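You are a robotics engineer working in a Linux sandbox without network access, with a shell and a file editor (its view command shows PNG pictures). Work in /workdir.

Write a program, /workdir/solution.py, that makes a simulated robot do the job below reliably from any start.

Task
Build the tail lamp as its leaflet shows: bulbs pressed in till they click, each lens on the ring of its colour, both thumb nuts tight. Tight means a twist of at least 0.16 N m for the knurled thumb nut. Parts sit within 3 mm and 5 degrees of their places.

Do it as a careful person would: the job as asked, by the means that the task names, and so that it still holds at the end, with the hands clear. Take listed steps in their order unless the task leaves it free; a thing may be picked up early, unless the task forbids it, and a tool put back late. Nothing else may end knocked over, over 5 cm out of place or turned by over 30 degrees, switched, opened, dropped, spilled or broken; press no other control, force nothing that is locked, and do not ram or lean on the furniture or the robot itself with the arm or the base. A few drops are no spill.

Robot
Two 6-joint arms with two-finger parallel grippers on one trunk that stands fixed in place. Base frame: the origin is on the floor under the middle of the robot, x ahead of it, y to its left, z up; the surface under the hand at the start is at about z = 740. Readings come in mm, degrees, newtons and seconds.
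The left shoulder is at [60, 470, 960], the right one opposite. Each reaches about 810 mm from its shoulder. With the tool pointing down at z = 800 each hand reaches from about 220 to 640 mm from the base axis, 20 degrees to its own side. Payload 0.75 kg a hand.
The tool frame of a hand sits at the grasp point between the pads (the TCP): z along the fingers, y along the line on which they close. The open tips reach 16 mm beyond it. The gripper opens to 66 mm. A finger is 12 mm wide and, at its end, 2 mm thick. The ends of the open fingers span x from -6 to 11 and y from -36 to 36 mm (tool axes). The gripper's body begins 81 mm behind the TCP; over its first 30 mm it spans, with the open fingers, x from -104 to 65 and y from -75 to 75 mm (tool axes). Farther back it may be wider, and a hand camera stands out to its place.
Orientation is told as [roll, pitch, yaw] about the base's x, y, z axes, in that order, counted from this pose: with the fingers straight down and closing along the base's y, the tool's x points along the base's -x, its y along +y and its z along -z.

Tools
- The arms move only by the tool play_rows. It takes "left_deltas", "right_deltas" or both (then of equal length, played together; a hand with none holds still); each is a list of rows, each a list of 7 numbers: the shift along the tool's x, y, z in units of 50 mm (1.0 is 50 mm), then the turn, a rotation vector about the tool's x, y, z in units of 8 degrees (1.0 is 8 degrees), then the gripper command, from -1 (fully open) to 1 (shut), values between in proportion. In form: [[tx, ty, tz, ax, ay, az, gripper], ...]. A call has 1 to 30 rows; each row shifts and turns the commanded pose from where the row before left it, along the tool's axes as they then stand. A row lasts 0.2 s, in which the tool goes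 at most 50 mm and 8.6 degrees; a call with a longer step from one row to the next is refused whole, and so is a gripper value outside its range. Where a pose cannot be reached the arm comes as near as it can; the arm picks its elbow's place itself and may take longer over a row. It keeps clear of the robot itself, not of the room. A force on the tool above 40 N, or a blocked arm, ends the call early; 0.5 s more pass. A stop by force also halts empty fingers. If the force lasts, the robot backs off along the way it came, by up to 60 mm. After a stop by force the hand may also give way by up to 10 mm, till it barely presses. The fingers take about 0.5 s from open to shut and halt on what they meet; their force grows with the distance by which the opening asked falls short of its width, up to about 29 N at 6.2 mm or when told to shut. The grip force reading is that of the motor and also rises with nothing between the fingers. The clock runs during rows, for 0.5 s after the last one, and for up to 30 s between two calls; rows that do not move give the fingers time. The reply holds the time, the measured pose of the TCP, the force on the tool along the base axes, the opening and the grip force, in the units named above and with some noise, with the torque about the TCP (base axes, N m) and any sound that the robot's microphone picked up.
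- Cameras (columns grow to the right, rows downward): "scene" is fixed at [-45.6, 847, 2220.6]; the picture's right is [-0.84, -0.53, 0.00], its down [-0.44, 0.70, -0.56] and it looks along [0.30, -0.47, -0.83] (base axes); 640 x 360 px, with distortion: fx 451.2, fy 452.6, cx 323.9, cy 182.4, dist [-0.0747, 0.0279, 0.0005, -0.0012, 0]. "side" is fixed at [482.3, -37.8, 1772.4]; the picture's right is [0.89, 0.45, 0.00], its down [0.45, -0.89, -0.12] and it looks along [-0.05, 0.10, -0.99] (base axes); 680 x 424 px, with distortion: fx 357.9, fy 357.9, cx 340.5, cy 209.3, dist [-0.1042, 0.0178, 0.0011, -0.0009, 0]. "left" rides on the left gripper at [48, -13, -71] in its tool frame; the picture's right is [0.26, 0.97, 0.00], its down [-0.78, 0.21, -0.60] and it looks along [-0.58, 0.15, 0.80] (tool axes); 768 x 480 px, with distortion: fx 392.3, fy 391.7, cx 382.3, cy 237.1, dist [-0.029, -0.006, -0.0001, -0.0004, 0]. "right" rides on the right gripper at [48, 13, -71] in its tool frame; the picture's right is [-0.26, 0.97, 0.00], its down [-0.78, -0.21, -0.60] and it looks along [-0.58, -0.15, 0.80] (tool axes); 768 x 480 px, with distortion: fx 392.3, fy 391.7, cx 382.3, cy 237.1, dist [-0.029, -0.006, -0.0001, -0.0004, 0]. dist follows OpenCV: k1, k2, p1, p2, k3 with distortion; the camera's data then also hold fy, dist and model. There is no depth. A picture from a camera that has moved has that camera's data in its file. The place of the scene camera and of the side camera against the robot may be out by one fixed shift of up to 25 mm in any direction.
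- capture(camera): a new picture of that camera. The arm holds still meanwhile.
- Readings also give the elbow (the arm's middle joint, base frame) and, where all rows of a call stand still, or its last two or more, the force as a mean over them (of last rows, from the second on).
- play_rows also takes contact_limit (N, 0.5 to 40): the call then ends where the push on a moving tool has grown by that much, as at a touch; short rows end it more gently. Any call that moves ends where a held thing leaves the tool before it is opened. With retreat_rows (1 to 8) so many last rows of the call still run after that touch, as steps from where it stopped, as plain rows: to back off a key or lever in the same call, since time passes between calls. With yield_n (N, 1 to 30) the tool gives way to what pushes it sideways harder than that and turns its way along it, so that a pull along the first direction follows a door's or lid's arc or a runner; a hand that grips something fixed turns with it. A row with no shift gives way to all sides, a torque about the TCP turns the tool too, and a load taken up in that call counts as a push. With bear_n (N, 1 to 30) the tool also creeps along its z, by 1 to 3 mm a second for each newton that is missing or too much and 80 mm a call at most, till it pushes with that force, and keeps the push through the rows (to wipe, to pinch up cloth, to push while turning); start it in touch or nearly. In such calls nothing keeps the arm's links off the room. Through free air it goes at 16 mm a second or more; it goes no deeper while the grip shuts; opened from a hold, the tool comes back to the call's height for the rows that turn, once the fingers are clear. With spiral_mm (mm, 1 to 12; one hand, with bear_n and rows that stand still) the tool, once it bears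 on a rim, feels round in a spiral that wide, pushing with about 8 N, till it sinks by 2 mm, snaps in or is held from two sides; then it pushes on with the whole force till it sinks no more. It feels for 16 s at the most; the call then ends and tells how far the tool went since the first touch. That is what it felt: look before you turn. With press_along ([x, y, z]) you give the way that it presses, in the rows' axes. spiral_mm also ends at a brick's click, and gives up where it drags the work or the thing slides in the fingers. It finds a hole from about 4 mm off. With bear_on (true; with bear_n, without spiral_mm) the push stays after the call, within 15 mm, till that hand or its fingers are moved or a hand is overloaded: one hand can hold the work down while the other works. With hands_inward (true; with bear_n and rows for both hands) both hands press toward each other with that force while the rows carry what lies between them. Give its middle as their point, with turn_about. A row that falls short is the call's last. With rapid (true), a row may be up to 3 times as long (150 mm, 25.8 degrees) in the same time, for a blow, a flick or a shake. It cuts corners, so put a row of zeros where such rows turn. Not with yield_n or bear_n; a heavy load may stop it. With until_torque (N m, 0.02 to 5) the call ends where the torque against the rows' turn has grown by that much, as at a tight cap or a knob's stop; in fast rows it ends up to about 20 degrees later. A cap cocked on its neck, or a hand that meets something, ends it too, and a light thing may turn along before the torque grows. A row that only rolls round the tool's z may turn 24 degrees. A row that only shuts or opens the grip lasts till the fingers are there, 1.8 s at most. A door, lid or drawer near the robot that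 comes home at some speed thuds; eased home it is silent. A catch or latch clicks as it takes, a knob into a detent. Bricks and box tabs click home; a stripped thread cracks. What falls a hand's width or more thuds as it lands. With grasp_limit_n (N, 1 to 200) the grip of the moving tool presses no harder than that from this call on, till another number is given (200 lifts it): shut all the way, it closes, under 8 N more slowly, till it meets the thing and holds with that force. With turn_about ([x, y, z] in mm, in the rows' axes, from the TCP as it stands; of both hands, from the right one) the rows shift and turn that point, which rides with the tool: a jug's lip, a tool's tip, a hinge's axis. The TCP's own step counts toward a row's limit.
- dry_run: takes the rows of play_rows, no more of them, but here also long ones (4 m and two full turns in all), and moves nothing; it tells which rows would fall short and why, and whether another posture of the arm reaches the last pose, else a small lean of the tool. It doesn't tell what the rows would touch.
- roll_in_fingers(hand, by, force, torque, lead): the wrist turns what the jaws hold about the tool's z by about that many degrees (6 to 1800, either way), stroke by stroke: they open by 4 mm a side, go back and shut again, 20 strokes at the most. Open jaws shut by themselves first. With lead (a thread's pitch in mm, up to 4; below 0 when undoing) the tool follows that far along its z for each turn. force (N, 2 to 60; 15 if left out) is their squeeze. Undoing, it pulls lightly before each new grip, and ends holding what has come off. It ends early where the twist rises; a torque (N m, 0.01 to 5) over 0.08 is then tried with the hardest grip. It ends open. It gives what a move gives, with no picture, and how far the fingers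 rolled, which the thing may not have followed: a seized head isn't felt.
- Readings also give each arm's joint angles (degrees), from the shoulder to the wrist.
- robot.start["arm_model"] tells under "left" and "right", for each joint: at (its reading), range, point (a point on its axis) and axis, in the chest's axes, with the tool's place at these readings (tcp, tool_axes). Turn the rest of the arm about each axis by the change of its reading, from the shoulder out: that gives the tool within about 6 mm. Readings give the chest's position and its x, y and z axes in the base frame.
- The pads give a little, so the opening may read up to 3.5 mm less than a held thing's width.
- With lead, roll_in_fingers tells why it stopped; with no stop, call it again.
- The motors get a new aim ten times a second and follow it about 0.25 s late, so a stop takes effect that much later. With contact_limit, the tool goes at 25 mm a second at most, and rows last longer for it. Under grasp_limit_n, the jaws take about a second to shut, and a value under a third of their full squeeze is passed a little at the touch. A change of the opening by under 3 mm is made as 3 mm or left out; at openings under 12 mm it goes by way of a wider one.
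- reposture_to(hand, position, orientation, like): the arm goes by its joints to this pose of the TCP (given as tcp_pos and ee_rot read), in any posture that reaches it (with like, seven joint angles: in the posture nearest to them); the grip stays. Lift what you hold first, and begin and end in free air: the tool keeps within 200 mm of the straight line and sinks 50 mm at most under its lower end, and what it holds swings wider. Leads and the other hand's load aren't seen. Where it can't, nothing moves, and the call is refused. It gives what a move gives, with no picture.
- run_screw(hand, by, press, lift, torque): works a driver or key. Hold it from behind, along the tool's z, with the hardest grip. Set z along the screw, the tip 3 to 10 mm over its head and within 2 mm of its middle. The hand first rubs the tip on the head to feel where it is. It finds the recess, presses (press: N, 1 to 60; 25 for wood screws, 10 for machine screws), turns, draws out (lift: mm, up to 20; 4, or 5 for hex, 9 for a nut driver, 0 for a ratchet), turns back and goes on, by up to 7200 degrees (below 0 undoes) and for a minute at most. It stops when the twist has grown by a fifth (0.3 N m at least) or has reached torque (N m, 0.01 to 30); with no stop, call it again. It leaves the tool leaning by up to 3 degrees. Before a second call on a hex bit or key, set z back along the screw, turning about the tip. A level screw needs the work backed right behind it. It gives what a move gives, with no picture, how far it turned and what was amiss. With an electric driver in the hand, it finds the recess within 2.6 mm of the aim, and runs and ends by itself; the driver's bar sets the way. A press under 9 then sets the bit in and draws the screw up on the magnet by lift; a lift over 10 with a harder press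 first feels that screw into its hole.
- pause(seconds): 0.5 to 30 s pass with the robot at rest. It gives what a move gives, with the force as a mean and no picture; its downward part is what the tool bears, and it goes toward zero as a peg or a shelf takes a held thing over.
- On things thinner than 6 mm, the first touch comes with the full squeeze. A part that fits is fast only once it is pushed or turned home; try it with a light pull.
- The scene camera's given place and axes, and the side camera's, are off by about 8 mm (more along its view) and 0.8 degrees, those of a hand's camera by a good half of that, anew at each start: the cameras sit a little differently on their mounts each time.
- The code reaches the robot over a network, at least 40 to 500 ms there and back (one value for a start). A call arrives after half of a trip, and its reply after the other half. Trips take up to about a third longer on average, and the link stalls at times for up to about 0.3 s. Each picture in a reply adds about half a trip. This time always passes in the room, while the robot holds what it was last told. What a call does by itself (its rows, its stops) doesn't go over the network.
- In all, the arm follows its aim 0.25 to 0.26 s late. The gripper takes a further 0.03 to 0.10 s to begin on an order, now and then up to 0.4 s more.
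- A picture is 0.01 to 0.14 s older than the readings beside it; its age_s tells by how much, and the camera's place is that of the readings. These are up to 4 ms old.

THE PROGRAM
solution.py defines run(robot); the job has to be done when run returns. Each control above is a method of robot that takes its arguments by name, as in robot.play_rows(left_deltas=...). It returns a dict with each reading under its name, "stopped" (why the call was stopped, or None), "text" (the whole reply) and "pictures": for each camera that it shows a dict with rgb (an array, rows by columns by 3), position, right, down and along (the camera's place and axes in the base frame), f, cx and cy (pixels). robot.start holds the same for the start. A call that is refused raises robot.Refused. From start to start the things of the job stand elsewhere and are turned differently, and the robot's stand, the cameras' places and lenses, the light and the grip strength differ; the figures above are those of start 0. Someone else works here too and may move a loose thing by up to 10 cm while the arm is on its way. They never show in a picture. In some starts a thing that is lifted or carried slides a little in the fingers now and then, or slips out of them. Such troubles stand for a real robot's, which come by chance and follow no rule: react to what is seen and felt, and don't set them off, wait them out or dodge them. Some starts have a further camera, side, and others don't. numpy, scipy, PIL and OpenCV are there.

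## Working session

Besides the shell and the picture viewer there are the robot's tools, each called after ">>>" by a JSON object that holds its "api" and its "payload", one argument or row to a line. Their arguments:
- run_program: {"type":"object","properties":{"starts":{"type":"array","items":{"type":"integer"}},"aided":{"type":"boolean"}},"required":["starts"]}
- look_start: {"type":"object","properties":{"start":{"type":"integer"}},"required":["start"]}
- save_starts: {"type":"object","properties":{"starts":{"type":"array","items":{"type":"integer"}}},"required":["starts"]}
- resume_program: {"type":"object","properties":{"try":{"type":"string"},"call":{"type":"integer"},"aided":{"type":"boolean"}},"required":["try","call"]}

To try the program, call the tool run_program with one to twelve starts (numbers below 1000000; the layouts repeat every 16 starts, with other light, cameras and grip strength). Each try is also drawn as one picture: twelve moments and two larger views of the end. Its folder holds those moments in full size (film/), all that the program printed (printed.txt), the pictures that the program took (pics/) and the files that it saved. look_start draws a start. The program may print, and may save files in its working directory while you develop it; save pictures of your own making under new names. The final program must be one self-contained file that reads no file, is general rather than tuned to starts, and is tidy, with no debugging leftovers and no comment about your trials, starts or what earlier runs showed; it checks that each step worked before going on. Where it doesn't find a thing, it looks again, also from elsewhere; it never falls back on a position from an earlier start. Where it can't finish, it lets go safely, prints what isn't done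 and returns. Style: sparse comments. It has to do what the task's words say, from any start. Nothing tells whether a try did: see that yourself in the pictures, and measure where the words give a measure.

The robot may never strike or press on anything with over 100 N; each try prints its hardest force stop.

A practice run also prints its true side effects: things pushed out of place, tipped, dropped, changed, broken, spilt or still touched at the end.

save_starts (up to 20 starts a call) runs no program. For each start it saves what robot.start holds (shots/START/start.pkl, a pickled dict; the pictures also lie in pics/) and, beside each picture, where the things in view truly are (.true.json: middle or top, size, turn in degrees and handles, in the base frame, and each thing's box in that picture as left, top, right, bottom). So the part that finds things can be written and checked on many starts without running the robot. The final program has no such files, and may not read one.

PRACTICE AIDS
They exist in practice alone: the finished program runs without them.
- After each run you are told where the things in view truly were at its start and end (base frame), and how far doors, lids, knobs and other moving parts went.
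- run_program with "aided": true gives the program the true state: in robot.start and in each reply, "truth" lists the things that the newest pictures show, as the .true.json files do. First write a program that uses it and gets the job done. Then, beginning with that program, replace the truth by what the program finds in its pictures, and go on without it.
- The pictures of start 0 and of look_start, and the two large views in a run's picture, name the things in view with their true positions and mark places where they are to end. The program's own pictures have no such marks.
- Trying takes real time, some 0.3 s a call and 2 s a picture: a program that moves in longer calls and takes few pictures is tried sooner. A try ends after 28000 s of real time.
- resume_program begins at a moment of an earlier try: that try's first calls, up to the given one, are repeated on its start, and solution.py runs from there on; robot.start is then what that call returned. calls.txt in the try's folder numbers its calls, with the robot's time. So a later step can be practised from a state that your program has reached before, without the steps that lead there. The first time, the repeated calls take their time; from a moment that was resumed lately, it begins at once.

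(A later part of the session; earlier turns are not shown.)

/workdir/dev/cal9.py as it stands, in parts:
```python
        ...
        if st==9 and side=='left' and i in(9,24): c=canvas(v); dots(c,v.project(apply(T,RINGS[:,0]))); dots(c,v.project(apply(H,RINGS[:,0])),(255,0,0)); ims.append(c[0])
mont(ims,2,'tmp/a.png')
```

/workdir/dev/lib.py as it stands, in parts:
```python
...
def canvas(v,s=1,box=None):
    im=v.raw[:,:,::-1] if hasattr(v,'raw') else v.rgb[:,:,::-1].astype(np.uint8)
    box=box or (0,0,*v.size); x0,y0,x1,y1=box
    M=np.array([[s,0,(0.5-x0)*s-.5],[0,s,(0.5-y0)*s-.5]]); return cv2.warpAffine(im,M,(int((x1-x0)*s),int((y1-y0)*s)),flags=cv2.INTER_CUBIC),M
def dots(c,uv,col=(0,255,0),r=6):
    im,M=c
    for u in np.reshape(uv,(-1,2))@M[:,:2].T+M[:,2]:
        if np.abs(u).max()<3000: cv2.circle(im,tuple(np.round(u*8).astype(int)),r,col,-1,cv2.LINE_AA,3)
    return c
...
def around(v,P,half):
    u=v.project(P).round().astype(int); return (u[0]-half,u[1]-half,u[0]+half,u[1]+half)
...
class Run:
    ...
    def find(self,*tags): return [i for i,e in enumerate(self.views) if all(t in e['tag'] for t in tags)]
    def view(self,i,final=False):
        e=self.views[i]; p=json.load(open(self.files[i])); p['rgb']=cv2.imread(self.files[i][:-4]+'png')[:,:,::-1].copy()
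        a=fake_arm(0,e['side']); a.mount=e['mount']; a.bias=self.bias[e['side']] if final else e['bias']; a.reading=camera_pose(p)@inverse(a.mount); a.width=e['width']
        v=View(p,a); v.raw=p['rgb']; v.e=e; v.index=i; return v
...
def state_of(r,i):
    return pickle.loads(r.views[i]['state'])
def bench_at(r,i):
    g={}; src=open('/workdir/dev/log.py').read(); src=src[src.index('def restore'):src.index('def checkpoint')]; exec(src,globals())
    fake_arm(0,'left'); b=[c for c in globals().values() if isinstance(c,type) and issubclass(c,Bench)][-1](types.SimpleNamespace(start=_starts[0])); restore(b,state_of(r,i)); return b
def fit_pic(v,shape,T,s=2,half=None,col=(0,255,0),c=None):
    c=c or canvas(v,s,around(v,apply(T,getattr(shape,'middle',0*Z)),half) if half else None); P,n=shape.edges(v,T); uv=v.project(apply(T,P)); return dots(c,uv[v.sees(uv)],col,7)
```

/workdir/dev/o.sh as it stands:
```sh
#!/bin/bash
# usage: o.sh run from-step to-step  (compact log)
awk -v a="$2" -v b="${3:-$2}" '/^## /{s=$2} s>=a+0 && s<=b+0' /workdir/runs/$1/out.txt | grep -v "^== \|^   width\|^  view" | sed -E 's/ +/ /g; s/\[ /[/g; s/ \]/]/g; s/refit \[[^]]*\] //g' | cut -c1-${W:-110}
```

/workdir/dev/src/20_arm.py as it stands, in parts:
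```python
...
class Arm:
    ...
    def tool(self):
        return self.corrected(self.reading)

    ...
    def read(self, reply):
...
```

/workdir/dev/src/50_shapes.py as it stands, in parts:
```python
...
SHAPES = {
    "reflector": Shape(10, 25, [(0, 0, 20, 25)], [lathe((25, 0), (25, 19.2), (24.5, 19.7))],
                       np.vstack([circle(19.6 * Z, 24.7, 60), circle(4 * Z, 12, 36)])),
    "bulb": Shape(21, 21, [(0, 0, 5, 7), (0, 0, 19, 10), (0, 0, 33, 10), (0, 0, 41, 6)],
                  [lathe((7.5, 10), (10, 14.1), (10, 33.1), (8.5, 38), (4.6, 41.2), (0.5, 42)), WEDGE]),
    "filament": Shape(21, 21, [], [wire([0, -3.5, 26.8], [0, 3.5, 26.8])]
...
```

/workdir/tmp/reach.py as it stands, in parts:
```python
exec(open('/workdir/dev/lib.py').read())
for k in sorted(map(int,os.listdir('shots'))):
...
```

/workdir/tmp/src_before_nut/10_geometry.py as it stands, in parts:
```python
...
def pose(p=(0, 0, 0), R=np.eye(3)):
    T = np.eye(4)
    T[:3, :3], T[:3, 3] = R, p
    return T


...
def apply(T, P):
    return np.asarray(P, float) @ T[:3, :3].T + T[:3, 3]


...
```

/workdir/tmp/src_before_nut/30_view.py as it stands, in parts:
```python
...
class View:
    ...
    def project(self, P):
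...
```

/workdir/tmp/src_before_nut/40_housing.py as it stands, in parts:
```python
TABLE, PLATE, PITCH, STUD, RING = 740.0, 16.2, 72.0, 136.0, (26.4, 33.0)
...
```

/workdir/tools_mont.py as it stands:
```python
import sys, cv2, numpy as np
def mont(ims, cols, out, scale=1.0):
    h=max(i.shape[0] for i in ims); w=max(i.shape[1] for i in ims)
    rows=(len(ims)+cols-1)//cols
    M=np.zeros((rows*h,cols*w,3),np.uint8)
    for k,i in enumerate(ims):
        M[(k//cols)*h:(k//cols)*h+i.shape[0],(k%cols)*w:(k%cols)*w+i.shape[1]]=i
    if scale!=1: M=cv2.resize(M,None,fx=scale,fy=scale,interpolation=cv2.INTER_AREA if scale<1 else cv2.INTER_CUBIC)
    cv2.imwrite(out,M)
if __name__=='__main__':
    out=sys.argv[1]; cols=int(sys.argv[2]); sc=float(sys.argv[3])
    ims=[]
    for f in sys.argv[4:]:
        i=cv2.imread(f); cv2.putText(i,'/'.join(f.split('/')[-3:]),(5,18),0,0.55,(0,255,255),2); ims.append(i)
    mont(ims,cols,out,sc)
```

>>> {"api": "run_program", "payload": {
  "starts": [48,49,50,52,53,56,57,59,60,61,62,63]
}}

```text
start 48: the program ran to its end; ended at 1499 s after 973 calls; force stops 0; side effects: none; picture: runs/029_start48/film.png
truly, at the start (base frame, mm): tail lamp housing middle [496.0, 61.0, 757.0], turned -92.0 degrees; lamp reflector middle [423.0, 276.0, 750.0], turned 88.0 degrees; orange lens middle [574.0, -297.0, 765.0], turned 123.0 degrees; lamp reflector middle [515.0, 296.0, 750.0], turned -14.0 degrees; red lens middle [330.0, -144.0, 765.0], turned 9.0 degrees; lamp reflector middle [603.0, 305.0, 750.0], turned 42.0 degrees; white lens middle [427.0, -238.0, 765.0], turned 146.0 degrees; chrome bezel middle [612.0, 57.0, 752.0], turned -92.0 degrees; wedge bulb middle [444.0, 404.0, 750.0], turned 142.0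 degrees; wedge bulb middle [524.0, 369.0, 750.0], turned -45.0 degrees; wedge bulb middle [321.0, 137.0, 750.0], turned 105.0 degrees; knurled thumb nut middle [401.0, -114.0, 747.0], turned -56.0 degrees; knurled thumb nut middle [411.0, 27.0, 747.0], turned 27.0 degrees
truly, at the end (base frame, mm): tail lamp housing middle [501.0, 66.0, 757.0], turned -93.0 degrees; lamp reflector middle [507.0, 66.0, 766.0], turned 45.0 degrees; orange lens middle [511.0, 138.0, 781.0], turned 152.0 degrees; lamp reflector middle [504.0, -6.0, 766.0], turned 14.0 degrees; red lens middle [507.0, 67.0, 781.0], turned 96.0 degrees; lamp reflector middle [511.0, 138.0, 766.0], turned 113.0 degrees; white lens middle [504.0, -6.0, 781.0], turned 114.0 degrees; chrome bezel middle [507.0, 66.0, 763.0], turned -93.0 degrees; wedge bulb middle [511.0, 138.0, 779.0], turned -92.0 degrees; wedge bulb middle [504.0, -6.0, 779.0], turned 87.0 degrees; knurled thumb nut middle [500.0, -70.0, 774.0], turned -87.0 degrees; knurled thumb nut middle [515.0, 202.0, 774.0], turned -58.0 degrees; wing nut middle [455.0, -628.0, 873.0], turned -92.0 degrees; dirty filter middle [492.0, -454.0, 762.0], turned -89.0 degrees; air cleaner lid middle [453.0, -688.0, 866.0], turned -92.0 degrees; new filter middle [453.0, -688.0, 836.0], turned -92.0 degrees
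truly, parts that move: blue kit box left side turns from 90 (shut) to 0 (open) degrees: 0 at the start, 0 to 0 on the way, 0 at the end; blue kit box left lid wing turns from 90 (shut) to 0 (open) degrees: 0 at the start, 0 to 0 on the way, 0 at the end
== checkpoint end call 973 view 187 clock 1498.6
ALL DONE, troubles: 0
calls 973 pictures 187 clock 1498.6 real 2877 cpu 73

start 49: the program ran to its end; ended at 1310 s after 903 calls; force stops 0; side effects: none; picture: runs/029_start49/film.png
truly, at the start (base frame, mm): tail lamp housing middle [477.0, -10.0, 757.0], turned -86.0 degrees; lamp reflector middle [330.0, 180.0, 750.0], turned 38.0 degrees; orange lens middle [560.0, -215.0, 765.0], turned -8.0 degrees; lamp reflector middle [582.0, 216.0, 750.0], turned -169.0 degrees; red lens middle [409.0, -250.0, 765.0], turned -6.0 degrees; lamp reflector middle [425.0, 240.0, 750.0], turned 116.0 degrees; white lens middle [331.0, -139.0, 765.0], turned -42.0 degrees; chrome bezel middle [582.0, 4.0, 752.0], turned -87.0 degrees; wedge bulb middle [442.0, 316.0, 750.0], turned -134.0 degrees; wedge bulb middle [363.0, -41.0, 750.0], turned -85.0 degrees; wedge bulb middle [384.0, -335.0, 750.0], turned -119.0 degrees; knurled thumb nut middle [332.0, -212.0, 747.0], turned 1.0 degrees; knurled thumb nut middle [314.0, -56.0, 747.0], turned 38.0 degrees; tail lamp leaflet middle [739.0, 102.0, 873.0], turned -89.0 degrees
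truly, at the end (base frame, mm): tail lamp housing middle [481.0, -4.0, 757.0], turned -86.0 degrees; lamp reflector middle [488.0, -4.0, 766.0], turned 100.0 degrees; orange lens middle [482.0, 68.0, 781.0], turned 68.0 degrees; lamp reflector middle [493.0, -76.0, 766.0], turned -170.0 degrees; red lens middle [488.0, -4.0, 781.0], turned -36.0 degrees; white lens middle [494.0, -76.0, 781.0], turned -42.0 degrees; chrome bezel middle [488.0, -3.0, 763.0], turned -85.0 degrees; wedge bulb middle [488.0, -4.0, 779.0], turned 96.0 degrees; wedge bulb middle [482.0, 68.0, 779.0], turned -85.0 degrees; wedge bulb middle [493.0, -75.0, 779.0], turned 95.0 degrees; knurled thumb nut middle [498.0, -139.0, 774.0], turned -22.0 degrees; knurled thumb nut middle [477.0, 132.0, 774.0], turned -34.0 degrees; dirty filter middle [506.0, -515.0, 762.0], turned -84.0 degrees; wing nut middle [484.0, -691.0, 873.0], turned -87.0 degrees; air cleaner lid middle [487.0, -751.0, 866.0], turned -87.0 degrees; new filter middle [487.0, -751.0, 836.0], turned -87.0 degrees
truly, parts that move: blue kit box left lid wing turns from 90 (shut) to 0 (open) degrees: 0 at the start, 0 to 0 on the way, 0 at the end; blue kit box left back ear turns from 90 (shut) to 0 (open) degrees: 0 at the start, 0 to 0 on the way, 0 at the end
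== checkpoint end call 903 view 161 clock 1310.0
ALL DONE, troubles: 2
calls 903 pictures 161 clock 1310.0 real 2884 cpu 42

start 50: the program ran to its end; ended at 644 s after 417 calls; force stops 0; side effects: none; picture: runs/029_start50/film.png
truly, at the start (base frame, mm): tail lamp housing middle [407.0, 1.0, 757.0], turned -94.0 degrees; lamp reflector middle [317.0, 224.0, 750.0], turned 40.0 degrees; orange lens middle [408.0, -372.0, 765.0], turned 90.0 degrees; lamp reflector middle [478.0, 229.0, 750.0], turned -36.0 degrees; red lens middle [292.0, -206.0, 765.0], turned -159.0 degrees; lamp reflector middle [403.0, 315.0, 750.0], turned -94.0 degrees; white lens middle [309.0, -351.0, 765.0], turned -32.0 degrees; chrome bezel middle [530.0, -23.0, 752.0], turned -95.0 degrees; wedge bulb middle [466.0, 319.0, 750.0], turned -58.0 degrees; wedge bulb middle [268.0, -61.0, 750.0], turned -149.0 degrees; wedge bulb middle [247.0, 15.0, 750.0], turned -94.0 degrees; knurled thumb nut middle [468.0, -229.0, 747.0], turned -116.0 degrees; knurled thumb nut middle [221.0, -336.0, 747.0], turned 146.0 degrees; dirty filter middle [383.0, -527.0, 762.0], turned -92.0 degrees; kit box leaflet middle [627.0, -403.0, 873.0], turned 85.0 degrees
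truly, at the end (base frame, mm): tail lamp housing middle [410.0, 0.0, 757.0], turned -94.0 degrees; lamp reflector middle [412.0, -73.0, 766.0], turned -35.0 degrees; orange lens middle [408.0, -372.0, 765.0], turned 90.0 degrees; lamp reflector middle [423.0, 71.0, 766.0], turned -55.0 degrees; red lens middle [292.0, -206.0, 765.0], turned -159.0 degrees; lamp reflector middle [418.0, -1.0, 766.0], turned -94.0 degrees; white lens middle [309.0, -351.0, 765.0], turned -32.0 degrees; chrome bezel middle [530.0, -23.0, 752.0], turned -95.0 degrees; wedge bulb middle [417.0, -1.0, 779.0], turned 86.0 degrees; wedge bulb middle [423.0, 71.0, 779.0], turned -94.0 degrees; wedge bulb middle [257.0, -43.0, 761.0], turned -155.0 degrees; knurled thumb nut middle [468.0, -229.0, 747.0], turned -116.0 degrees; knurled thumb nut middle [221.0, -336.0, 747.0], turned 146.0 degrees; dirty filter middle [383.0, -527.0, 762.0], turned -92.0 degrees; wing nut middle [338.0, -698.0, 873.0], turned -95.0 degrees; air cleaner lid middle [332.0, -758.0, 866.0], turned -95.0 degrees
!! trouble: the bulb is not where it was
GAVE UP right bulb the bulb is not where it was
calls 417 pictures 99 clock 643.5 real 908 cpu 35

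start 52: the program ran to its end; ended at 1278 s after 822 calls; force stops 0; side effects: none; picture: runs/029_start52/film.png
truly, at the start (base frame, mm): tail lamp housing middle [482.0, -51.0, 757.0], turned -90.0 degrees; lamp reflector middle [435.0, 272.0, 750.0], turned -107.0 degrees; orange lens middle [536.0, -296.0, 765.0], turned -162.0 degrees; lamp reflector middle [516.0, 300.0, 750.0], turned 82.0 degrees; red lens middle [355.0, -280.0, 765.0], turned 75.0 degrees; lamp reflector middle [594.0, 310.0, 750.0], turned -70.0 degrees; white lens middle [415.0, -364.0, 765.0], turned 88.0 degrees; chrome bezel middle [586.0, 1.0, 752.0], turned -90.0 degrees; wedge bulb middle [313.0, -134.0, 750.0], turned -76.0 degrees; wedge bulb middle [556.0, 222.0, 750.0], turned 127.0 degrees; wedge bulb middle [318.0, 316.0, 750.0], turned 66.0 degrees; knurled thumb nut middle [392.0, 148.0, 747.0], turned 177.0 degrees; knurled thumb nut middle [296.0, -15.0, 747.0], turned 42.0 degrees
truly, at the end (base frame, mm): tail lamp housing middle [488.0, -48.0, 757.0], turned -90.0 degrees; lamp reflector middle [495.0, 24.0, 766.0], turned -81.0 degrees; orange lens middle [494.0, 23.0, 781.0], turned -86.0 degrees; lamp reflector middle [496.0, -48.0, 766.0], turned 98.0 degrees; red lens middle [495.0, -49.0, 781.0], turned 155.0 degrees; lamp reflector middle [496.0, -120.0, 766.0], turned -81.0 degrees; white lens middle [496.0, -120.0, 781.0], turned 115.0 degrees; chrome bezel middle [495.0, -48.0, 763.0], turned -90.0 degrees; wedge bulb middle [495.0, 24.0, 779.0], turned -90.0 degrees; wedge bulb middle [495.0, -120.0, 779.0], turned 90.0 degrees; wedge bulb middle [495.0, -48.0, 779.0], turned 90.0 degrees; knurled thumb nut middle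 [495.0, 88.0, 774.0], turned 51.0 degrees; knurled thumb nut middle [495.0, -184.0, 774.0], turned 27.0 degrees; dirty filter middle [482.0, -513.0, 762.0], turned -87.0 degrees; wing nut middle [451.0, -688.0, 873.0], turned -90.0 degrees; air cleaner lid middle [450.0, -748.0, 866.0], turned -90.0 degrees
truly, parts that move: blue kit box left back ear turns from 90 (shut) to 0 (open) degrees: 0 at the start, 0 to 0 on the way, 0 at the end; blue kit box left lid wing turns from 90 (shut) to 0 (open) degrees: 0 at the start, 0 to 0 on the way, 0 at the end
== checkpoint end call 822 view 156 clock 1278.1
ALL DONE, troubles: 1
calls 822 pictures 156 clock 1278.1 real 2556 cpu 45

start 53: the program ran to its end; ended at 1285 s after 789 calls; force stops 0; side effects: none; picture: runs/029_start53/film.png
truly, at the start (base frame, mm): tail lamp housing middle [419.0, 106.0, 757.0], turned -86.0 degrees; lamp reflector middle [516.0, 361.0, 750.0], turned 178.0 degrees; orange lens middle [453.0, -194.0, 765.0], turned -72.0 degrees; lamp reflector middle [305.0, 334.0, 750.0], turned 36.0 degrees; red lens middle [312.0, -195.0, 765.0], turned -81.0 degrees; lamp reflector middle [405.0, 460.0, 750.0], turned -76.0 degrees; white lens middle [323.0, -103.0, 765.0], turned 135.0 degrees; chrome bezel middle [522.0, 131.0, 752.0], turned -84.0 degrees; wedge bulb middle [259.0, 100.0, 750.0], turned -67.0 degrees; wedge bulb middle [316.0, 60.0, 750.0], turned -94.0 degrees; wedge bulb middle [236.0, 440.0, 750.0], turned 66.0 degrees; knurled thumb nut middle [459.0, 300.0, 747.0], turned -172.0 degrees; knurled thumb nut middle [470.0, -108.0, 747.0], turned 98.0 degrees; tail lamp leaflet middle [693.0, 287.0, 873.0], turned -79.0 degrees
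truly, at the end (base frame, mm): tail lamp housing middle [424.0, 100.0, 757.0], turned -86.0 degrees; lamp reflector middle [436.0, 29.0, 766.0], turned -158.0 degrees; orange lens middle [425.0, 172.0, 781.0], turned -11.0 degrees; lamp reflector middle [431.0, 101.0, 766.0], turned 25.0 degrees; red lens middle [430.0, 100.0, 781.0], turned -142.0 degrees; lamp reflector middle [425.0, 172.0, 766.0], turned -102.0 degrees; white lens middle [435.0, 30.0, 781.0], turned 129.0 degrees; chrome bezel middle [430.0, 101.0, 763.0], turned -86.0 degrees; wedge bulb middle [431.0, 101.0, 779.0], turned -86.0 degrees; wedge bulb middle [425.0, 173.0, 779.0], turned -83.0 degrees; wedge bulb middle [436.0, 29.0, 779.0], turned 94.0 degrees; knurled thumb nut middle [420.0, 237.0, 774.0], turned 56.0 degrees; knurled thumb nut middle [441.0, -35.0, 774.0], turned 105.0 degrees; wing nut middle [462.0, -569.0, 873.0], turned -84.0 degrees; dirty filter middle [474.0, -392.0, 762.0], turned -81.0 degrees; air cleaner lid middle [468.0, -629.0, 866.0], turned -84.0 degrees
truly, parts that move: blue kit box left lid wing turns from 90 (shut) to 0 (open) degrees: 0 at the start, 0 to 0 on the way, 0 at the end; blue kit box left back ear turns from 90 (shut) to 0 (open) degrees: 0 at the start, 0 to 0 on the way, 0 at the end
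== checkpoint end call 789 view 150 clock 1284.8
ALL DONE, troubles: 1
calls 789 pictures 150 clock 1284.8 real 2444 cpu 41

start 56: the program ran to its end; ended at 1085 s after 788 calls; force stops 0; side effects: none; picture: runs/029_start56/film.png
truly, at the start (base frame, mm): tail lamp housing middle [422.0, -55.0, 757.0], turned -91.0 degrees; lamp reflector middle [260.0, 202.0, 750.0], turned -117.0 degrees; orange lens middle [500.0, -296.0, 765.0], turned -71.0 degrees; lamp reflector middle [355.0, 208.0, 750.0], turned 49.0 degrees; red lens middle [260.0, -211.0, 765.0], turned -121.0 degrees; lamp reflector middle [454.0, 255.0, 750.0], turned -45.0 degrees; white lens middle [465.0, -422.0, 765.0], turned -106.0 degrees; chrome bezel middle [524.0, -63.0, 752.0], turned -90.0 degrees; wedge bulb middle [453.0, 138.0, 750.0], turned 144.0 degrees; wedge bulb middle [366.0, -333.0, 750.0], turned 111.0 degrees; wedge bulb middle [301.0, -86.0, 750.0], turned -48.0 degrees; knurled thumb nut middle [374.0, -261.0, 747.0], turned -46.0 degrees; knurled thumb nut middle [315.0, 124.0, 747.0], turned 168.0 degrees; dirty filter middle [421.0, -577.0, 762.0], turned -87.0 degrees; kit box leaflet middle [653.0, -434.0, 873.0], turned 90.0 degrees
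truly, at the end (base frame, mm): tail lamp housing middle [430.0, -54.0, 757.0], turned -93.0 degrees; orange lens middle [441.0, 16.0, 781.0], turned -13.0 degrees; lamp reflector middle [433.0, -127.0, 766.0], turned 110.0 degrees; red lens middle [437.0, -55.0, 781.0], turned -122.0 degrees; lamp reflector middle [441.0, 17.0, 766.0], turned -62.0 degrees; white lens middle [434.0, -127.0, 781.0], turned -77.0 degrees; chrome bezel middle [436.0, -55.0, 763.0], turned -93.0 degrees; wedge bulb middle [437.0, -55.0, 779.0], turned 87.0 degrees; wedge bulb middle [441.0, 17.0, 779.0], turned -94.0 degrees; wedge bulb middle [433.0, -127.0, 779.0], turned 87.0 degrees; knurled thumb nut middle [430.0, -191.0, 774.0], turned -61.0 degrees; knurled thumb nut middle [444.0, 81.0, 774.0], turned 67.0 degrees; dirty filter middle [421.0, -577.0, 762.0], turned -87.0 degrees; wing nut middle [390.0, -752.0, 873.0], turned -90.0 degrees; kit box leaflet middle [653.0, -434.0, 873.0], turned 90.0 degrees
truly, parts that move: blue kit box left lid wing turns from 90 (shut) to 0 (open) degrees: 0 at the start, 0 to 0 on the way, 0 at the end; blue kit box left back ear turns from 90 (shut) to 0 (open) degrees: 0 at the start, 0 to 0 on the way, 0 at the end
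== checkpoint end call 788 view 156 clock 1085.2
ALL DONE, troubles: 1
calls 788 pictures 156 clock 1085.2 real 2389 cpu 41

start 57: the program ran to its end; ended at 1330 s after 809 calls; force stops 0; side effects: none; picture: runs/029_start57/film.png
truly, at the start (base frame, mm): tail lamp housing middle [399.0, -6.0, 757.0], turned -89.0 degrees; lamp reflector middle [268.0, 192.0, 750.0], turned -93.0 degrees; orange lens middle [439.0, -234.0, 765.0], turned -99.0 degrees; lamp reflector middle [347.0, 248.0, 750.0], turned -60.0 degrees; red lens middle [410.0, -375.0, 765.0], turned 9.0 degrees; lamp reflector middle [493.0, 219.0, 750.0], turned 56.0 degrees; white lens middle [313.0, -296.0, 765.0], turned -82.0 degrees; chrome bezel middle [521.0, -3.0, 752.0], turned -89.0 degrees; wedge bulb middle [428.0, 275.0, 750.0], turned 101.0 degrees; wedge bulb middle [242.0, -181.0, 750.0], turned 114.0 degrees; wedge bulb middle [255.0, 284.0, 750.0], turned 160.0 degrees; knurled thumb nut middle [305.0, -70.0, 747.0], turned 25.0 degrees; knurled thumb nut middle [238.0, -18.0, 747.0], turned 172.0 degrees; tail lamp leaflet middle [698.0, 126.0, 873.0], turned -81.0 degrees
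truly, at the end (base frame, mm): tail lamp housing middle [402.0, -3.0, 757.0], turned -91.0 degrees; lamp reflector middle [409.0, -3.0, 766.0], turned -111.0 degrees; orange lens middle [412.0, 69.0, 781.0], turned -117.0 degrees; lamp reflector middle [408.0, -75.0, 766.0], turned -18.0 degrees; red lens middle [410.0, -4.0, 781.0], turned 82.0 degrees; lamp reflector middle [411.0, 69.0, 766.0], turned 111.0 degrees; white lens middle [407.0, -75.0, 781.0], turned -69.0 degrees; chrome bezel middle [409.0, -4.0, 763.0], turned -91.0 degrees; wedge bulb middle [409.0, -3.0, 779.0], turned -91.0 degrees; wedge bulb middle [408.0, -75.0, 779.0], turned 90.0 degrees; knurled thumb nut middle [412.0, 133.0, 774.0], turned -71.0 degrees; knurled thumb nut middle [406.0, -139.0, 774.0], turned 138.0 degrees; dirty filter middle [431.0, -520.0, 762.0], turned -86.0 degrees; wing nut middle [405.0, -696.0, 873.0], turned -89.0 degrees; air cleaner lid middle [406.0, -756.0, 866.0], turned -89.0 degrees; new filter middle [406.0, -756.0, 836.0], turned -89.0 degrees
truly, parts that move: blue kit box left back ear turns from 90 (shut) to 0 (open) degrees: 0 at the start, 0 to 0 on the way, 0 at the end; blue kit box left side turns from 90 (shut) to 0 (open) degrees: 0 at the start, 0 to 0 on the way, 0 at the end
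== checkpoint end call 809 view 151 clock 1329.6
ALL DONE, troubles: 0
calls 809 pictures 151 clock 1329.6 real 2518 cpu 43

start 59: the program ran to its end; ended at 721 s after 473 calls; force stops 0; side effects: none; picture: runs/029_start59/film.png
truly, at the start (base frame, mm): tail lamp housing middle [411.0, 54.0, 757.0], turned -96.0 degrees; lamp reflector middle [471.0, 355.0, 750.0], turned -10.0 degrees; orange lens middle [464.0, -172.0, 765.0], turned 90.0 degrees; lamp reflector middle [285.0, 376.0, 750.0], turned -150.0 degrees; red lens middle [284.0, -109.0, 765.0], turned -104.0 degrees; lamp reflector middle [515.0, 263.0, 750.0], turned -77.0 degrees; white lens middle [407.0, -279.0, 765.0], turned 56.0 degrees; chrome bezel middle [522.0, 35.0, 752.0], turned -95.0 degrees; wedge bulb middle [310.0, 20.0, 750.0], turned -87.0 degrees; wedge bulb middle [365.0, 246.0, 750.0], turned 178.0 degrees; wedge bulb middle [324.0, 120.0, 750.0], turned 10.0 degrees; knurled thumb nut middle [311.0, 63.0, 747.0], turned -67.0 degrees; knurled thumb nut middle [228.0, -29.0, 747.0], turned -127.0 degrees; tail lamp leaflet middle [715.0, 143.0, 873.0], turned -86.0 degrees
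truly, at the end (base frame, mm): tail lamp housing middle [415.0, 52.0, 757.0], turned -96.0 degrees; lamp reflector middle [422.0, 50.0, 766.0], turned -39.0 degrees; orange lens middle [464.0, -172.0, 765.0], turned 90.0 degrees; lamp reflector middle [415.0, -21.0, 766.0], turned 74.0 degrees; red lens middle [284.0, -110.0, 765.0], turned -104.0 degrees; lamp reflector middle [430.0, 122.0, 766.0], turned -48.0 degrees; white lens middle [407.0, -279.0, 765.0], turned 56.0 degrees; chrome bezel middle [522.0, 35.0, 752.0], turned -95.0 degrees; wedge bulb middle [352.0, -65.0, 750.0], turned 153.0 degrees; wedge bulb middle [429.0, 123.0, 779.0], turned -95.0 degrees; wedge bulb middle [422.0, 51.0, 779.0], turned -97.0 degrees; knurled thumb nut middle [311.0, 63.0, 747.0], turned -67.0 degrees; knurled thumb nut middle [228.0, -28.0, 747.0], turned -125.0 degrees; dirty filter middle [381.0, -470.0, 762.0], turned -92.0 degrees
truly, parts that move: blue kit box left lid wing turns from 90 (shut) to 0 (open) degrees: 0 at the start, 0 to 0 on the way, 0 at the end; blue kit box left back ear turns from 90 (shut) to 0 (open) degrees: 0 at the start, 0 to 0 on the way, 0 at the end
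!! trouble: the bulb is not where it was
GAVE UP right bulb the bulb is not where it was
calls 473 pictures 147 clock 720.6 real 994 cpu 92

start 60: the program ran to its end; ended at 637 s after 418 calls; force stops 0; side effects: none; picture: runs/029_start60/film.png
truly, at the start (base frame, mm): tail lamp housing middle [465.0, -107.0, 757.0], turned -93.0 degrees; lamp reflector middle [517.0, 136.0, 750.0], turned 4.0 degrees; orange lens middle [403.0, -363.0, 765.0], turned 166.0 degrees; lamp reflector middle [426.0, 219.0, 750.0], turned 151.0 degrees; red lens middle [351.0, -216.0, 765.0], turned -160.0 degrees; lamp reflector middle [592.0, 81.0, 750.0], turned 173.0 degrees; white lens middle [533.0, -432.0, 765.0], turned 74.0 degrees; chrome bezel middle [587.0, -114.0, 752.0], turned -93.0 degrees; wedge bulb middle [506.0, 210.0, 750.0], turned 158.0 degrees; wedge bulb middle [318.0, 192.0, 750.0], turned -114.0 degrees; wedge bulb middle [391.0, 89.0, 750.0], turned 142.0 degrees; knurled thumb nut middle [305.0, -376.0, 747.0], turned 157.0 degrees; knurled thumb nut middle [480.0, -341.0, 747.0], turned 38.0 degrees; dirty filter middle [456.0, -622.0, 762.0], turned -90.0 degrees; kit box leaflet middle [696.0, -491.0, 873.0], turned 87.0 degrees
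truly, at the end (base frame, mm): tail lamp housing middle [468.0, -103.0, 757.0], turned -93.0 degrees; lamp reflector middle [471.0, -175.0, 766.0], turned -75.0 degrees; orange lens middle [403.0, -363.0, 765.0], turned 166.0 degrees; lamp reflector middle [475.0, -103.0, 766.0], turned 62.0 degrees; red lens middle [351.0, -216.0, 765.0], turned -160.0 degrees; lamp reflector middle [479.0, -31.0, 766.0], turned 157.0 degrees; white lens middle [533.0, -432.0, 765.0], turned 74.0 degrees; chrome bezel middle [587.0, -114.0, 752.0], turned -93.0 degrees; wedge bulb middle [479.0, -31.0, 779.0], turned 87.0 degrees; wedge bulb middle [553.0, -325.0, 761.0], turned -37.0 degrees; wedge bulb middle [475.0, -103.0, 779.0], turned 87.0 degrees; knurled thumb nut middle [305.0, -376.0, 747.0], turned 157.0 degrees; knurled thumb nut middle [480.0, -341.0, 747.0], turned 38.0 degrees; kit box leaflet middle [696.0, -491.0, 873.0], turned 87.0 degrees; dirty filter middle [456.0, -622.0, 762.0], turned -90.0 degrees; blue kit box left lid wing middle [894.0, -324.0, 741.0], turned to 0.0 degrees (shut 90.0, open 0.0)
truly, parts that move: blue kit box left back ear turns from 90 (shut) to 0 (open) degrees: 0 at the start, 0 to 0 on the way, 0 at the end; blue kit box left lid wing turns from 90 (shut) to 0 (open) degrees: 0 at the start, 0 to 0 on the way, 0 at the end
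!! trouble: the bulb is not where it was
GAVE UP right bulb the bulb is not where it was
calls 418 pictures 105 clock 636.5 real 849 cpu 44

start 61: the program ran to its end; ended at 1484 s after 884 calls; force stops 0; side effects: none; picture: runs/029_start61/film.png
truly, at the start (base frame, mm): tail lamp housing middle [392.0, 103.0, 757.0], turned -84.0 degrees; lamp reflector middle [260.0, 329.0, 750.0], turned 178.0 degrees; orange lens middle [509.0, -132.0, 765.0], turned 26.0 degrees; lamp reflector middle [413.0, 318.0, 750.0], turned 107.0 degrees; red lens middle [406.0, -120.0, 765.0], turned 155.0 degrees; lamp reflector middle [391.0, 406.0, 750.0], turned 37.0 degrees; white lens middle [348.0, -254.0, 765.0], turned 4.0 degrees; chrome bezel middle [505.0, 111.0, 752.0], turned -85.0 degrees; wedge bulb middle [217.0, 411.0, 750.0], turned 2.0 degrees; wedge bulb middle [330.0, -145.0, 750.0], turned -115.0 degrees; wedge bulb middle [326.0, 384.0, 750.0], turned 93.0 degrees; knurled thumb nut middle [273.0, -175.0, 747.0], turned -148.0 degrees; knurled thumb nut middle [274.0, 79.0, 747.0], turned 179.0 degrees; tail lamp leaflet middle [644.0, 230.0, 873.0], turned -85.0 degrees
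truly, at the end (base frame, mm): tail lamp housing middle [403.0, 104.0, 757.0], turned -84.0 degrees; lamp reflector middle [410.0, 105.0, 766.0], turned 163.0 degrees; orange lens middle [402.0, 176.0, 781.0], turned 42.0 degrees; lamp reflector middle [402.0, 176.0, 766.0], turned 92.0 degrees; red lens middle [410.0, 104.0, 781.0], turned -131.0 degrees; lamp reflector middle [418.0, 33.0, 766.0], turned -79.0 degrees; white lens middle [417.0, 34.0, 781.0], turned 91.0 degrees; chrome bezel middle [410.0, 105.0, 763.0], turned -84.0 degrees; wedge bulb middle [410.0, 105.0, 779.0], turned -84.0 degrees; wedge bulb middle [402.0, 176.0, 779.0], turned -84.0 degrees; wedge bulb middle [418.0, 33.0, 779.0], turned 96.0 degrees; knurled thumb nut middle [425.0, -30.0, 774.0], turned -175.0 degrees; knurled thumb nut middle [395.0, 240.0, 774.0], turned 104.0 degrees; wing nut middle [442.0, -589.0, 873.0], turned -85.0 degrees; dirty filter middle [455.0, -412.0, 762.0], turned -82.0 degrees; air cleaner lid middle [448.0, -648.0, 866.0], turned -85.0 degrees
truly, parts that move: blue kit box left lid wing turns from 90 (shut) to 0 (open) degrees: 0 at the start, 0 to 0 on the way, 0 at the end
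== checkpoint end call 884 view 189 clock 1483.5
ALL DONE, troubles: 1
calls 884 pictures 189 clock 1483.5 real 2635 cpu 73

start 62: the program ran to its end; ended at 1280 s after 942 calls; force stops 0; side effects: none; picture: runs/029_start62/film.png
truly, at the start (base frame, mm): tail lamp housing middle [446.0, 65.0, 757.0], turned -94.0 degrees; lamp reflector middle [592.0, 287.0, 750.0], turned 135.0 degrees; orange lens middle [464.0, -172.0, 765.0], turned 79.0 degrees; lamp reflector middle [509.0, 329.0, 750.0], turned -22.0 degrees; red lens middle [275.0, -224.0, 765.0], turned 118.0 degrees; lamp reflector middle [370.0, 374.0, 750.0], turned -33.0 degrees; white lens middle [416.0, -313.0, 765.0], turned -102.0 degrees; chrome bezel middle [552.0, 31.0, 752.0], turned -94.0 degrees; wedge bulb middle [497.0, 407.0, 750.0], turned -30.0 degrees; wedge bulb middle [333.0, 265.0, 750.0], turned -141.0 degrees; wedge bulb middle [347.0, -77.0, 750.0], turned -112.0 degrees; knurled thumb nut middle [399.0, -150.0, 747.0], turned -48.0 degrees; knurled thumb nut middle [301.0, -67.0, 747.0], turned -85.0 degrees; tail lamp leaflet middle [756.0, 116.0, 873.0], turned -98.0 degrees
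truly, at the end (base frame, mm): tail lamp housing middle [449.0, 67.0, 757.0], turned -94.0 degrees; lamp reflector middle [456.0, 67.0, 766.0], turned 89.0 degrees; orange lens middle [460.0, 139.0, 781.0], turned 139.0 degrees; lamp reflector middle [461.0, 138.0, 766.0], turned -51.0 degrees; red lens middle [456.0, 67.0, 781.0], turned 43.0 degrees; lamp reflector middle [451.0, -5.0, 766.0], turned -168.0 degrees; white lens middle [451.0, -5.0, 781.0], turned -27.0 degrees; chrome bezel middle [456.0, 67.0, 763.0], turned -94.0 degrees; wedge bulb middle [456.0, 67.0, 779.0], turned -95.0 degrees; wedge bulb middle [451.0, -5.0, 779.0], turned 87.0 degrees; wedge bulb middle [461.0, 138.0, 779.0], turned -94.0 degrees; knurled thumb nut middle [446.0, -69.0, 774.0], turned -74.0 degrees; knurled thumb nut middle [466.0, 202.0, 774.0], turned -170.0 degrees; dirty filter middle [414.0, -475.0, 762.0], turned -91.0 degrees; wing nut middle [371.0, -647.0, 873.0], turned -94.0 degrees; air cleaner lid middle [367.0, -707.0, 866.0], turned -94.0 degrees
truly, parts that move: blue kit box left lid wing turns from 90 (shut) to 0 (open) degrees: 0 at the start, 0 to 0 on the way, 0 at the end; blue kit box left back ear turns from 90 (shut) to 0 (open) degrees: 0 at the start, 0 to 0 on the way, 0 at the end
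== checkpoint end call 942 view 167 clock 1279.8
ALL DONE, troubles: 2
calls 942 pictures 167 clock 1279.8 real 2572 cpu 53

start 63: the program ran to its end; ended at 1290 s after 799 calls; force stops 0; side effects: none; picture: runs/029_start63/film.png
truly, at the start (base frame, mm): tail lamp housing middle [408.0, -24.0, 757.0], turned -93.0 degrees; lamp reflector middle [356.0, 198.0, 750.0], turned 29.0 degrees; orange lens middle [396.0, -227.0, 765.0], turned -91.0 degrees; lamp reflector middle [446.0, 275.0, 750.0], turned 101.0 degrees; red lens middle [296.0, -303.0, 765.0], turned 152.0 degrees; lamp reflector middle [546.0, 212.0, 750.0], turned -122.0 degrees; white lens middle [416.0, -366.0, 765.0], turned -33.0 degrees; chrome bezel middle [530.0, -40.0, 752.0], turned -93.0 degrees; wedge bulb middle [448.0, 191.0, 750.0], turned -169.0 degrees; wedge bulb middle [261.0, 145.0, 750.0], turned -136.0 degrees; wedge bulb middle [290.0, 295.0, 750.0], turned -158.0 degrees; knurled thumb nut middle [285.0, -60.0, 747.0], turned -115.0 degrees; knurled thumb nut middle [324.0, -230.0, 747.0], turned -156.0 degrees; kit box leaflet middle [641.0, -416.0, 873.0], turned 87.0 degrees; dirty filter middle [403.0, -549.0, 762.0], turned -90.0 degrees; tail lamp leaflet middle [752.0, 69.0, 873.0], turned -105.0 degrees
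truly, at the end (base frame, mm): tail lamp housing middle [416.0, -24.0, 757.0], turned -94.0 degrees; lamp reflector middle [424.0, -24.0, 766.0], turned -7.0 degrees; orange lens middle [429.0, 47.0, 781.0], turned -123.0 degrees; lamp reflector middle [429.0, 47.0, 766.0], turned 69.0 degrees; red lens middle [423.0, -24.0, 781.0], turned 89.0 degrees; lamp reflector middle [418.0, -96.0, 766.0], turned 177.0 degrees; white lens middle [418.0, -95.0, 781.0], turned -5.0 degrees; chrome bezel middle [423.0, -24.0, 763.0], turned -94.0 degrees; wedge bulb middle [418.0, -96.0, 779.0], turned 86.0 degrees; wedge bulb middle [423.0, -24.0, 779.0], turned 86.0 degrees; knurled thumb nut middle [433.0, 111.0, 774.0], turned 158.0 degrees; knurled thumb nut middle [413.0, -160.0, 774.0], turned 137.0 degrees; dirty filter middle [403.0, -549.0, 762.0], turned -90.0 degrees; wing nut middle [363.0, -722.0, 873.0], turned -93.0 degrees; kit box leaflet middle [641.0, -416.0, 873.0], turned 87.0 degrees; air cleaner lid middle [360.0, -782.0, 866.0], turned -93.0 degrees
truly, parts that move: blue kit box left lid wing turns from 90 (shut) to 0 (open) degrees: 0 at the start, 0 to 0 on the way, 0 at the end; blue kit box left back ear turns from 90 (shut) to 0 (open) degrees: 0 at the start, 0 to 0 on the way, 0 at the end
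== checkpoint end call 799 view 145 clock 1289.9
ALL DONE, troubles: 0
calls 799 pictures 145 clock 1289.9 real 2520 cpu 35
```

```bash
cd /workdir; for r in runs/029_*; do echo -n "$(basename $r): "; awk '/^## /{s=$2} /!! trouble|thud|stopped/{printf "[%s]%s; ", s, $0}' $r/out.txt | sed 's/!! trouble://g'; echo; done; W=130 dev/o.sh 029_start50 6 6 | head -40
```

```text
029_start48: 
029_start49: [6] the fingers did not get round the bulb; [6] the fingers did not get round the bulb; 
029_start50: [6] the bulb did not go in; [6] the bulb is not where it was; [6] the bulb is not where it was; [6] the bulb is not where it was; [6] the bulb is not where it was; 
029_start52: [13] the nut is not where it was; 
029_start53: [14]   [675] play_rows stopped: stopped in row 15 (right hand): the arm was blocked (hand on something outside); the commanded pose is now the measured one; [14] the right arm was stopped: stopped in row 15 (right hand): the arm was blocked (hand on something outside); the commanded pose is now the measured one; 
029_start56: [10]   [428] play_rows stopped: stopped in row 6 (right hand): the held thing left the tool; the commanded pose is now the measured one; [10] the right arm was stopped: stopped in row 6 (right hand): the held thing left the tool; the commanded pose is now the measured one; 
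029_start57: 
029_start59: [4] the bulb is not where it was; [6] no bulb was found; [6] the bulb was not gripped; [6] the bulb was not gripped; [6] the bulb was not gripped; [6] the bulb is not where it was; 
029_start60: [4] the bulb is not where it was; [6] the bulb did not go in; [6] the bulb is not where it was; [6] the bulb is not where it was; [6] the bulb is not where it was; [6] the bulb is not where it was; 
029_start61: [1] the reflector is not where it was; 
029_start62: [2] the reflector is not where it was; [14] the fingers did not get round the nut; 
029_start63: 
## 6 right bulb
 plans [(3.1, 0.92)]
 spot bulb None 0.0 0.95 [0.85 0.07 0.]
 spot bulb None 0.0 0.99 [-0.21 0.12 0.]
 grasp error [-0.77 -0.08 -0.93 0.09 -0.07 0.06] [0.3 -1.5 1.6]
 meeting 29.94356301404773 56.39695759487664 [330. 0. 960.] [0.43 -0.75 0.5]
 in hand 0.87 [0.02 -0.74 -0.07 0.28 -0.1 -0.05]
 seen 0.82 [0.03 1.29 1.04 0.91 0.33 0.03]
 seen 0.86 [0.16 -0.1 -0.05 0.06 0.03 0.08]
 in hand 0.91 [0.14 -0.28 -0.16 -0.33 -0.48 0.09]
 lamp 0.81 [-0.24 -0.69 0.44 0.03 -0.01 0.05]
 in hand 0.87 [-0.45 0.02 0.39 -0.01 0.16 0.08]
 lamp 0.89 [-0.03 0.23 0.22 0.05 -0.02 0.01]
 entry [0.11 -0.77 -1.16 -0.11 -0.09 0.04] [-0.7 0.2 0.3]
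 down [-0.37 1.4 10.95 0.19 -0.02 0.19] [-3. -3.8 7.5]
 down [-0.08 1.38 10.65 0.18 -0.13 0.09] [-4.4 -3.4 10.2]
 in hand 0.93 [-0.3 0.03 0.02 0.03 0.62 -0.01]
 lamp 0.89 [0.34 -0.06 0.43 0.05 -0.02 -0.01]
 entry [-0.21 -0.4 -0.93 -0.3 0.23 -0.31] [1.3 2.6 0.6]
 down [0.42 0.39 11.06 0.03 -0.01 0.01] [-2.5 -3.2 2.1]
 down [1.25 1.64 11.04 0.38 -0.25 -0.15] [-0.9 0.7 6.1]
 in hand 0.88 [0.04 -0.03 0.06 -0.01 -0.27 0.08]
 lamp 0.87 [-0.1 0.05 0.37 0.04 -0.02 -0.03]
 entry [0.52 0.3 -0.76 0.34 -0.17 0.22] [0. -0.4 0.3]
 down [0.61 0.34 11.03 -0.09 -0.16 -0.02] [-0.8 -0.5 3.3]
 down [1.33 1.16 10.91 0.09 -0.28 0.05] [-1.7 -1. 9.2]
 in hand 0.9 [-0.1 -0.02 -0. -0.02 0.21 0.08]
 lamp 0.89 [0.09 -0.05 0.29 0.05 -0.02 0.02]
 entry [0.07 -0.38 0.48 -0.3 -0.11 0.22] [1.4 1.4 0.3]
 down [1.61 1.16 11.2 0.35 -0.3 -0.19] [-2.4 -1.5 2.8]
 in hand 0.91 [-0.03 -0. -0.02 -0.04 0.2 0.08]
 lamp 0.88 [-0.03 0.12 0.36 0.04 -0.02 -0.04]
 entry [-0.47 0.18 -1.41 0.16 0.26 0.04] [-0.2 0.1 -0.4]
 down [-0.33 0.85 11. 0.14 -0.09 0.26] [-2.1 -2.3 8.2]
 down [0.58 1.85 10.68 0.3 -0.31 0.33] [-1. -1.7 6.4]
 in hand 0.9 [-0.16 0.01 0.01 0. 0.22 0.08]
 lamp 0.88 [0.25 0.49 0.45 0.03 -0.02 0.12]
 entry [0.16 0. -0.8 0.22 0.12 -0.58] [-0.3 -0.3 0.]
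 down [-0.23 -0.16 11.02 -0.14 -0.14 0.21] [-2.9 -3.3 6.3]
 down [0.69 0.66 10.9 0.03 -0.26 0.28] [-4.5 -3.9 8.8]
```

```bash
cd /workdir && for s in 60 59; do awk '/^## /{s=$2} s==6' runs/029_start$s/out.txt | grep -v "^== " | sed -E 's/ +/ /g; s/\[ /[/g' | cut -c1-120 | head -36; echo; done
```

```text
## 6 right bulb
 view 71 c272 l sweep <genexpr>
 view 72 c274 l sweep <genexpr>
 plans [(5.5, 0.95)]
 view 73 c276 l take fit_bulb
 spot bulb None 0.0 0.82 [-0.05 0.08 0. ]
 view 74 c278 l take fit_bulb
 spot bulb None 0.0 0.84 [-0.12 0.18 0. ]
 grasp error [-0.01 0.74 -0.79 -0.06 0.33 0.21] [1.3 -1.5 0.9]
 width 4.3 [0.81 -2.02 1.63]
 meeting 29.94356301404773 78.140690190866 [330. 0. 960.] [0.43 -0.75 0.5 ]
 view 75 c287 l look_at_load pass_over
 refit [0.78, 0.95] in hand 0.95 [-0.04 1.33 -0.5 8.17 0.09 -0.58]
 view 76 c290 r pass_over fit_bulb
 refit [0.5, 0.85] seen 0.85 [0.16 2.02 0.47 -0.15 -0.32 -0.01]
 view 77 c292 r pass_over fit_bulb
 refit [0.85] seen 0.85 [-0.22 0.01 -0.27 -0.08 0.17 0.04]
 width 18.8 [-1.99 -2.25 0.31]
 view 78 c299 r look_at_load insert
 refit [0.93] in hand 0.93 [0.27 0.16 -0.28 0.24 -0.35 0.17]
 refit [0.78] lamp 0.78 [0.31 0.39 0.03 -0.01 -0.02 -0.1 ]
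 view 79 c302 r look_at_load insert
 refit [0.91] in hand 0.91 [-0.17 0.05 0.15 0.13 0.08 0.15]
 refit [0.89] lamp 0.89 [-0.01 -0.07 0.25 -0.04 -0. -0.06]
 entry [0.3 0.17 -0.31 0.17 -0.24 0.12] [0.1 0.6 1.8]
 down [0.26 0.88 9.69 -0.08 0.14 -0.06] [-1.3 0.4 2. ]
 down [1.56 1.47 9.68 0.08 -0.27 0.13] [-1.9 -0.6 8.6]
 view 80 c308 r look_at_load insert
 refit [0.92] in hand 0.92 [-0.86 -0.12 0.25 -0.19 1.63 0.1 ]
 refit [0.87] lamp 0.87 [0.46 0.53 0.38 -0.03 -0.01 0.18]
 entry [0.05 0.07 -0.93 -0.04 -0.05 -0.36] [-1.8 -0.9 0.1]
 down [0.32 0.77 10.48 -0.06 -0.25 0.36] [-2.3 -1.2 2.2]
 down [0.26 1.05 9.78 0.14 -0.29 -0.17] [-4.3 -3.9 7.3]
 view 81 c319 r look_at_load insert
 refit [0.95] in hand 0.95 [0.05 -0.13 -0.04 -0.22 -0.29 0.1 ]
 refit [0.88] lamp 0.88 [0.12 0.08 0.09 -0.04 -0.01 0.04]

## 6 right bulb
 view 76 c289 l sweep <genexpr>
 view 77 c291 l sweep <genexpr>
 view 78 c293 l sweep <genexpr>
 view 79 c295 l sweep <genexpr>
 view 80 c297 l sweep <genexpr>
 view 81 c299 r sweep <genexpr>
 view 82 c301 r sweep <genexpr>
 view 83 c303 l sweep <genexpr>
 view 84 c305 l sweep <genexpr>
 view 85 c307 l sweep <genexpr>
 view 86 c309 l sweep <genexpr>
 view 87 c311 l sweep <genexpr>
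 view 88 c313 l sweep <genexpr>
 view 89 c315 l sweep <genexpr>
 view 90 c317 l sweep <genexpr>
 view 91 c319 l sweep <genexpr>
 view 92 c321 l sweep <genexpr>
 view 93 c323 l sweep <genexpr>
 view 94 c325 l sweep <genexpr>
 view 95 c327 l sweep <genexpr>
 view 96 c329 l sweep <genexpr>
 view 97 c331 l sweep <genexpr>
 view 98 c333 l sweep <genexpr>
 view 99 c335 l sweep <genexpr>
 view 100 c337 l sweep <genexpr>
 view 101 c339 r sweep <genexpr>
 view 102 c341 r sweep <genexpr>
 view 103 c343 r sweep <genexpr>
 view 104 c345 r sweep <genexpr>
 view 105 c347 r sweep <genexpr>
 view 106 c349 r sweep <genexpr>
 view 107 c351 r sweep <genexpr>
 view 108 c353 r sweep <genexpr>
 view 109 c355 r sweep <genexpr>
 view 110 c357 r sweep <genexpr>
```

```bash
cd /workdir && cat > tmp/t.py <<'E'
exec(open('/workdir/dev/lib.py').read())
ims=[]
for name in ('029_start50','029_start60'):
    r=Run(name); idx=[i for i in r.find('insert','fit_bulb') if state_of(r,i)['extra']['done']==6]
    for i in idx[:2]:
        v=r.view(i); b=bench_at(r,i+1); arm=getattr(b,v.e['side']); S=b.housing@pose([0,-PITCH,16])
        c=canvas(v,2 if i>idx[0] else 4,around(v,apply(S,12*Z),90 if i>idx[0] else 45)); fit_pic(v,SHAPES['socket'],S,c=c,col=(255,255,0)); fit_pic(v,ClearBulb,v.tool@arm.held,c=c)
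        dots(c,v.project(apply(S,[[x,y,12] for x in (-3,3) for y in np.arange(-8.5,9,1.7)])),(0,0,255)); ims.append(c[0][::-1,::-1].copy())
mont(ims,4,'tmp/a.png',1)
E
python tmp/t.py; for r in runs/029_*; do echo -n "$(basename $r): "; awk '/^## /{if(s>0&&s<10)printf "%d ", n; s=$2; n=0} /entry/{n++} END{print ""}' $r/out.txt; done
```

```text
029_start48: 2 1 1 1 1 1 1 2 2 
029_start49: 1 1 1 1 1 6 1 1 1 
029_start50: 1 1 1 1 4 
029_start52: 1 1 1 1 4 1 1 1 2 
029_start53: 1 1 1 1 1 2 1 1 1 
029_start56: 4 1 1 1 1 1 1 1 1 
029_start57: 1 1 1 1 1 1 1 1 1 
029_start59: 1 2 1 1 2 
029_start60: 1 1 1 1 1 
029_start61: 1 1 1 1 2 3 1 1 4 
029_start62: 1 2 2 1 1 1 1 1 1 
029_start63: 1 5 1 1 1 1 1 1 1 
```

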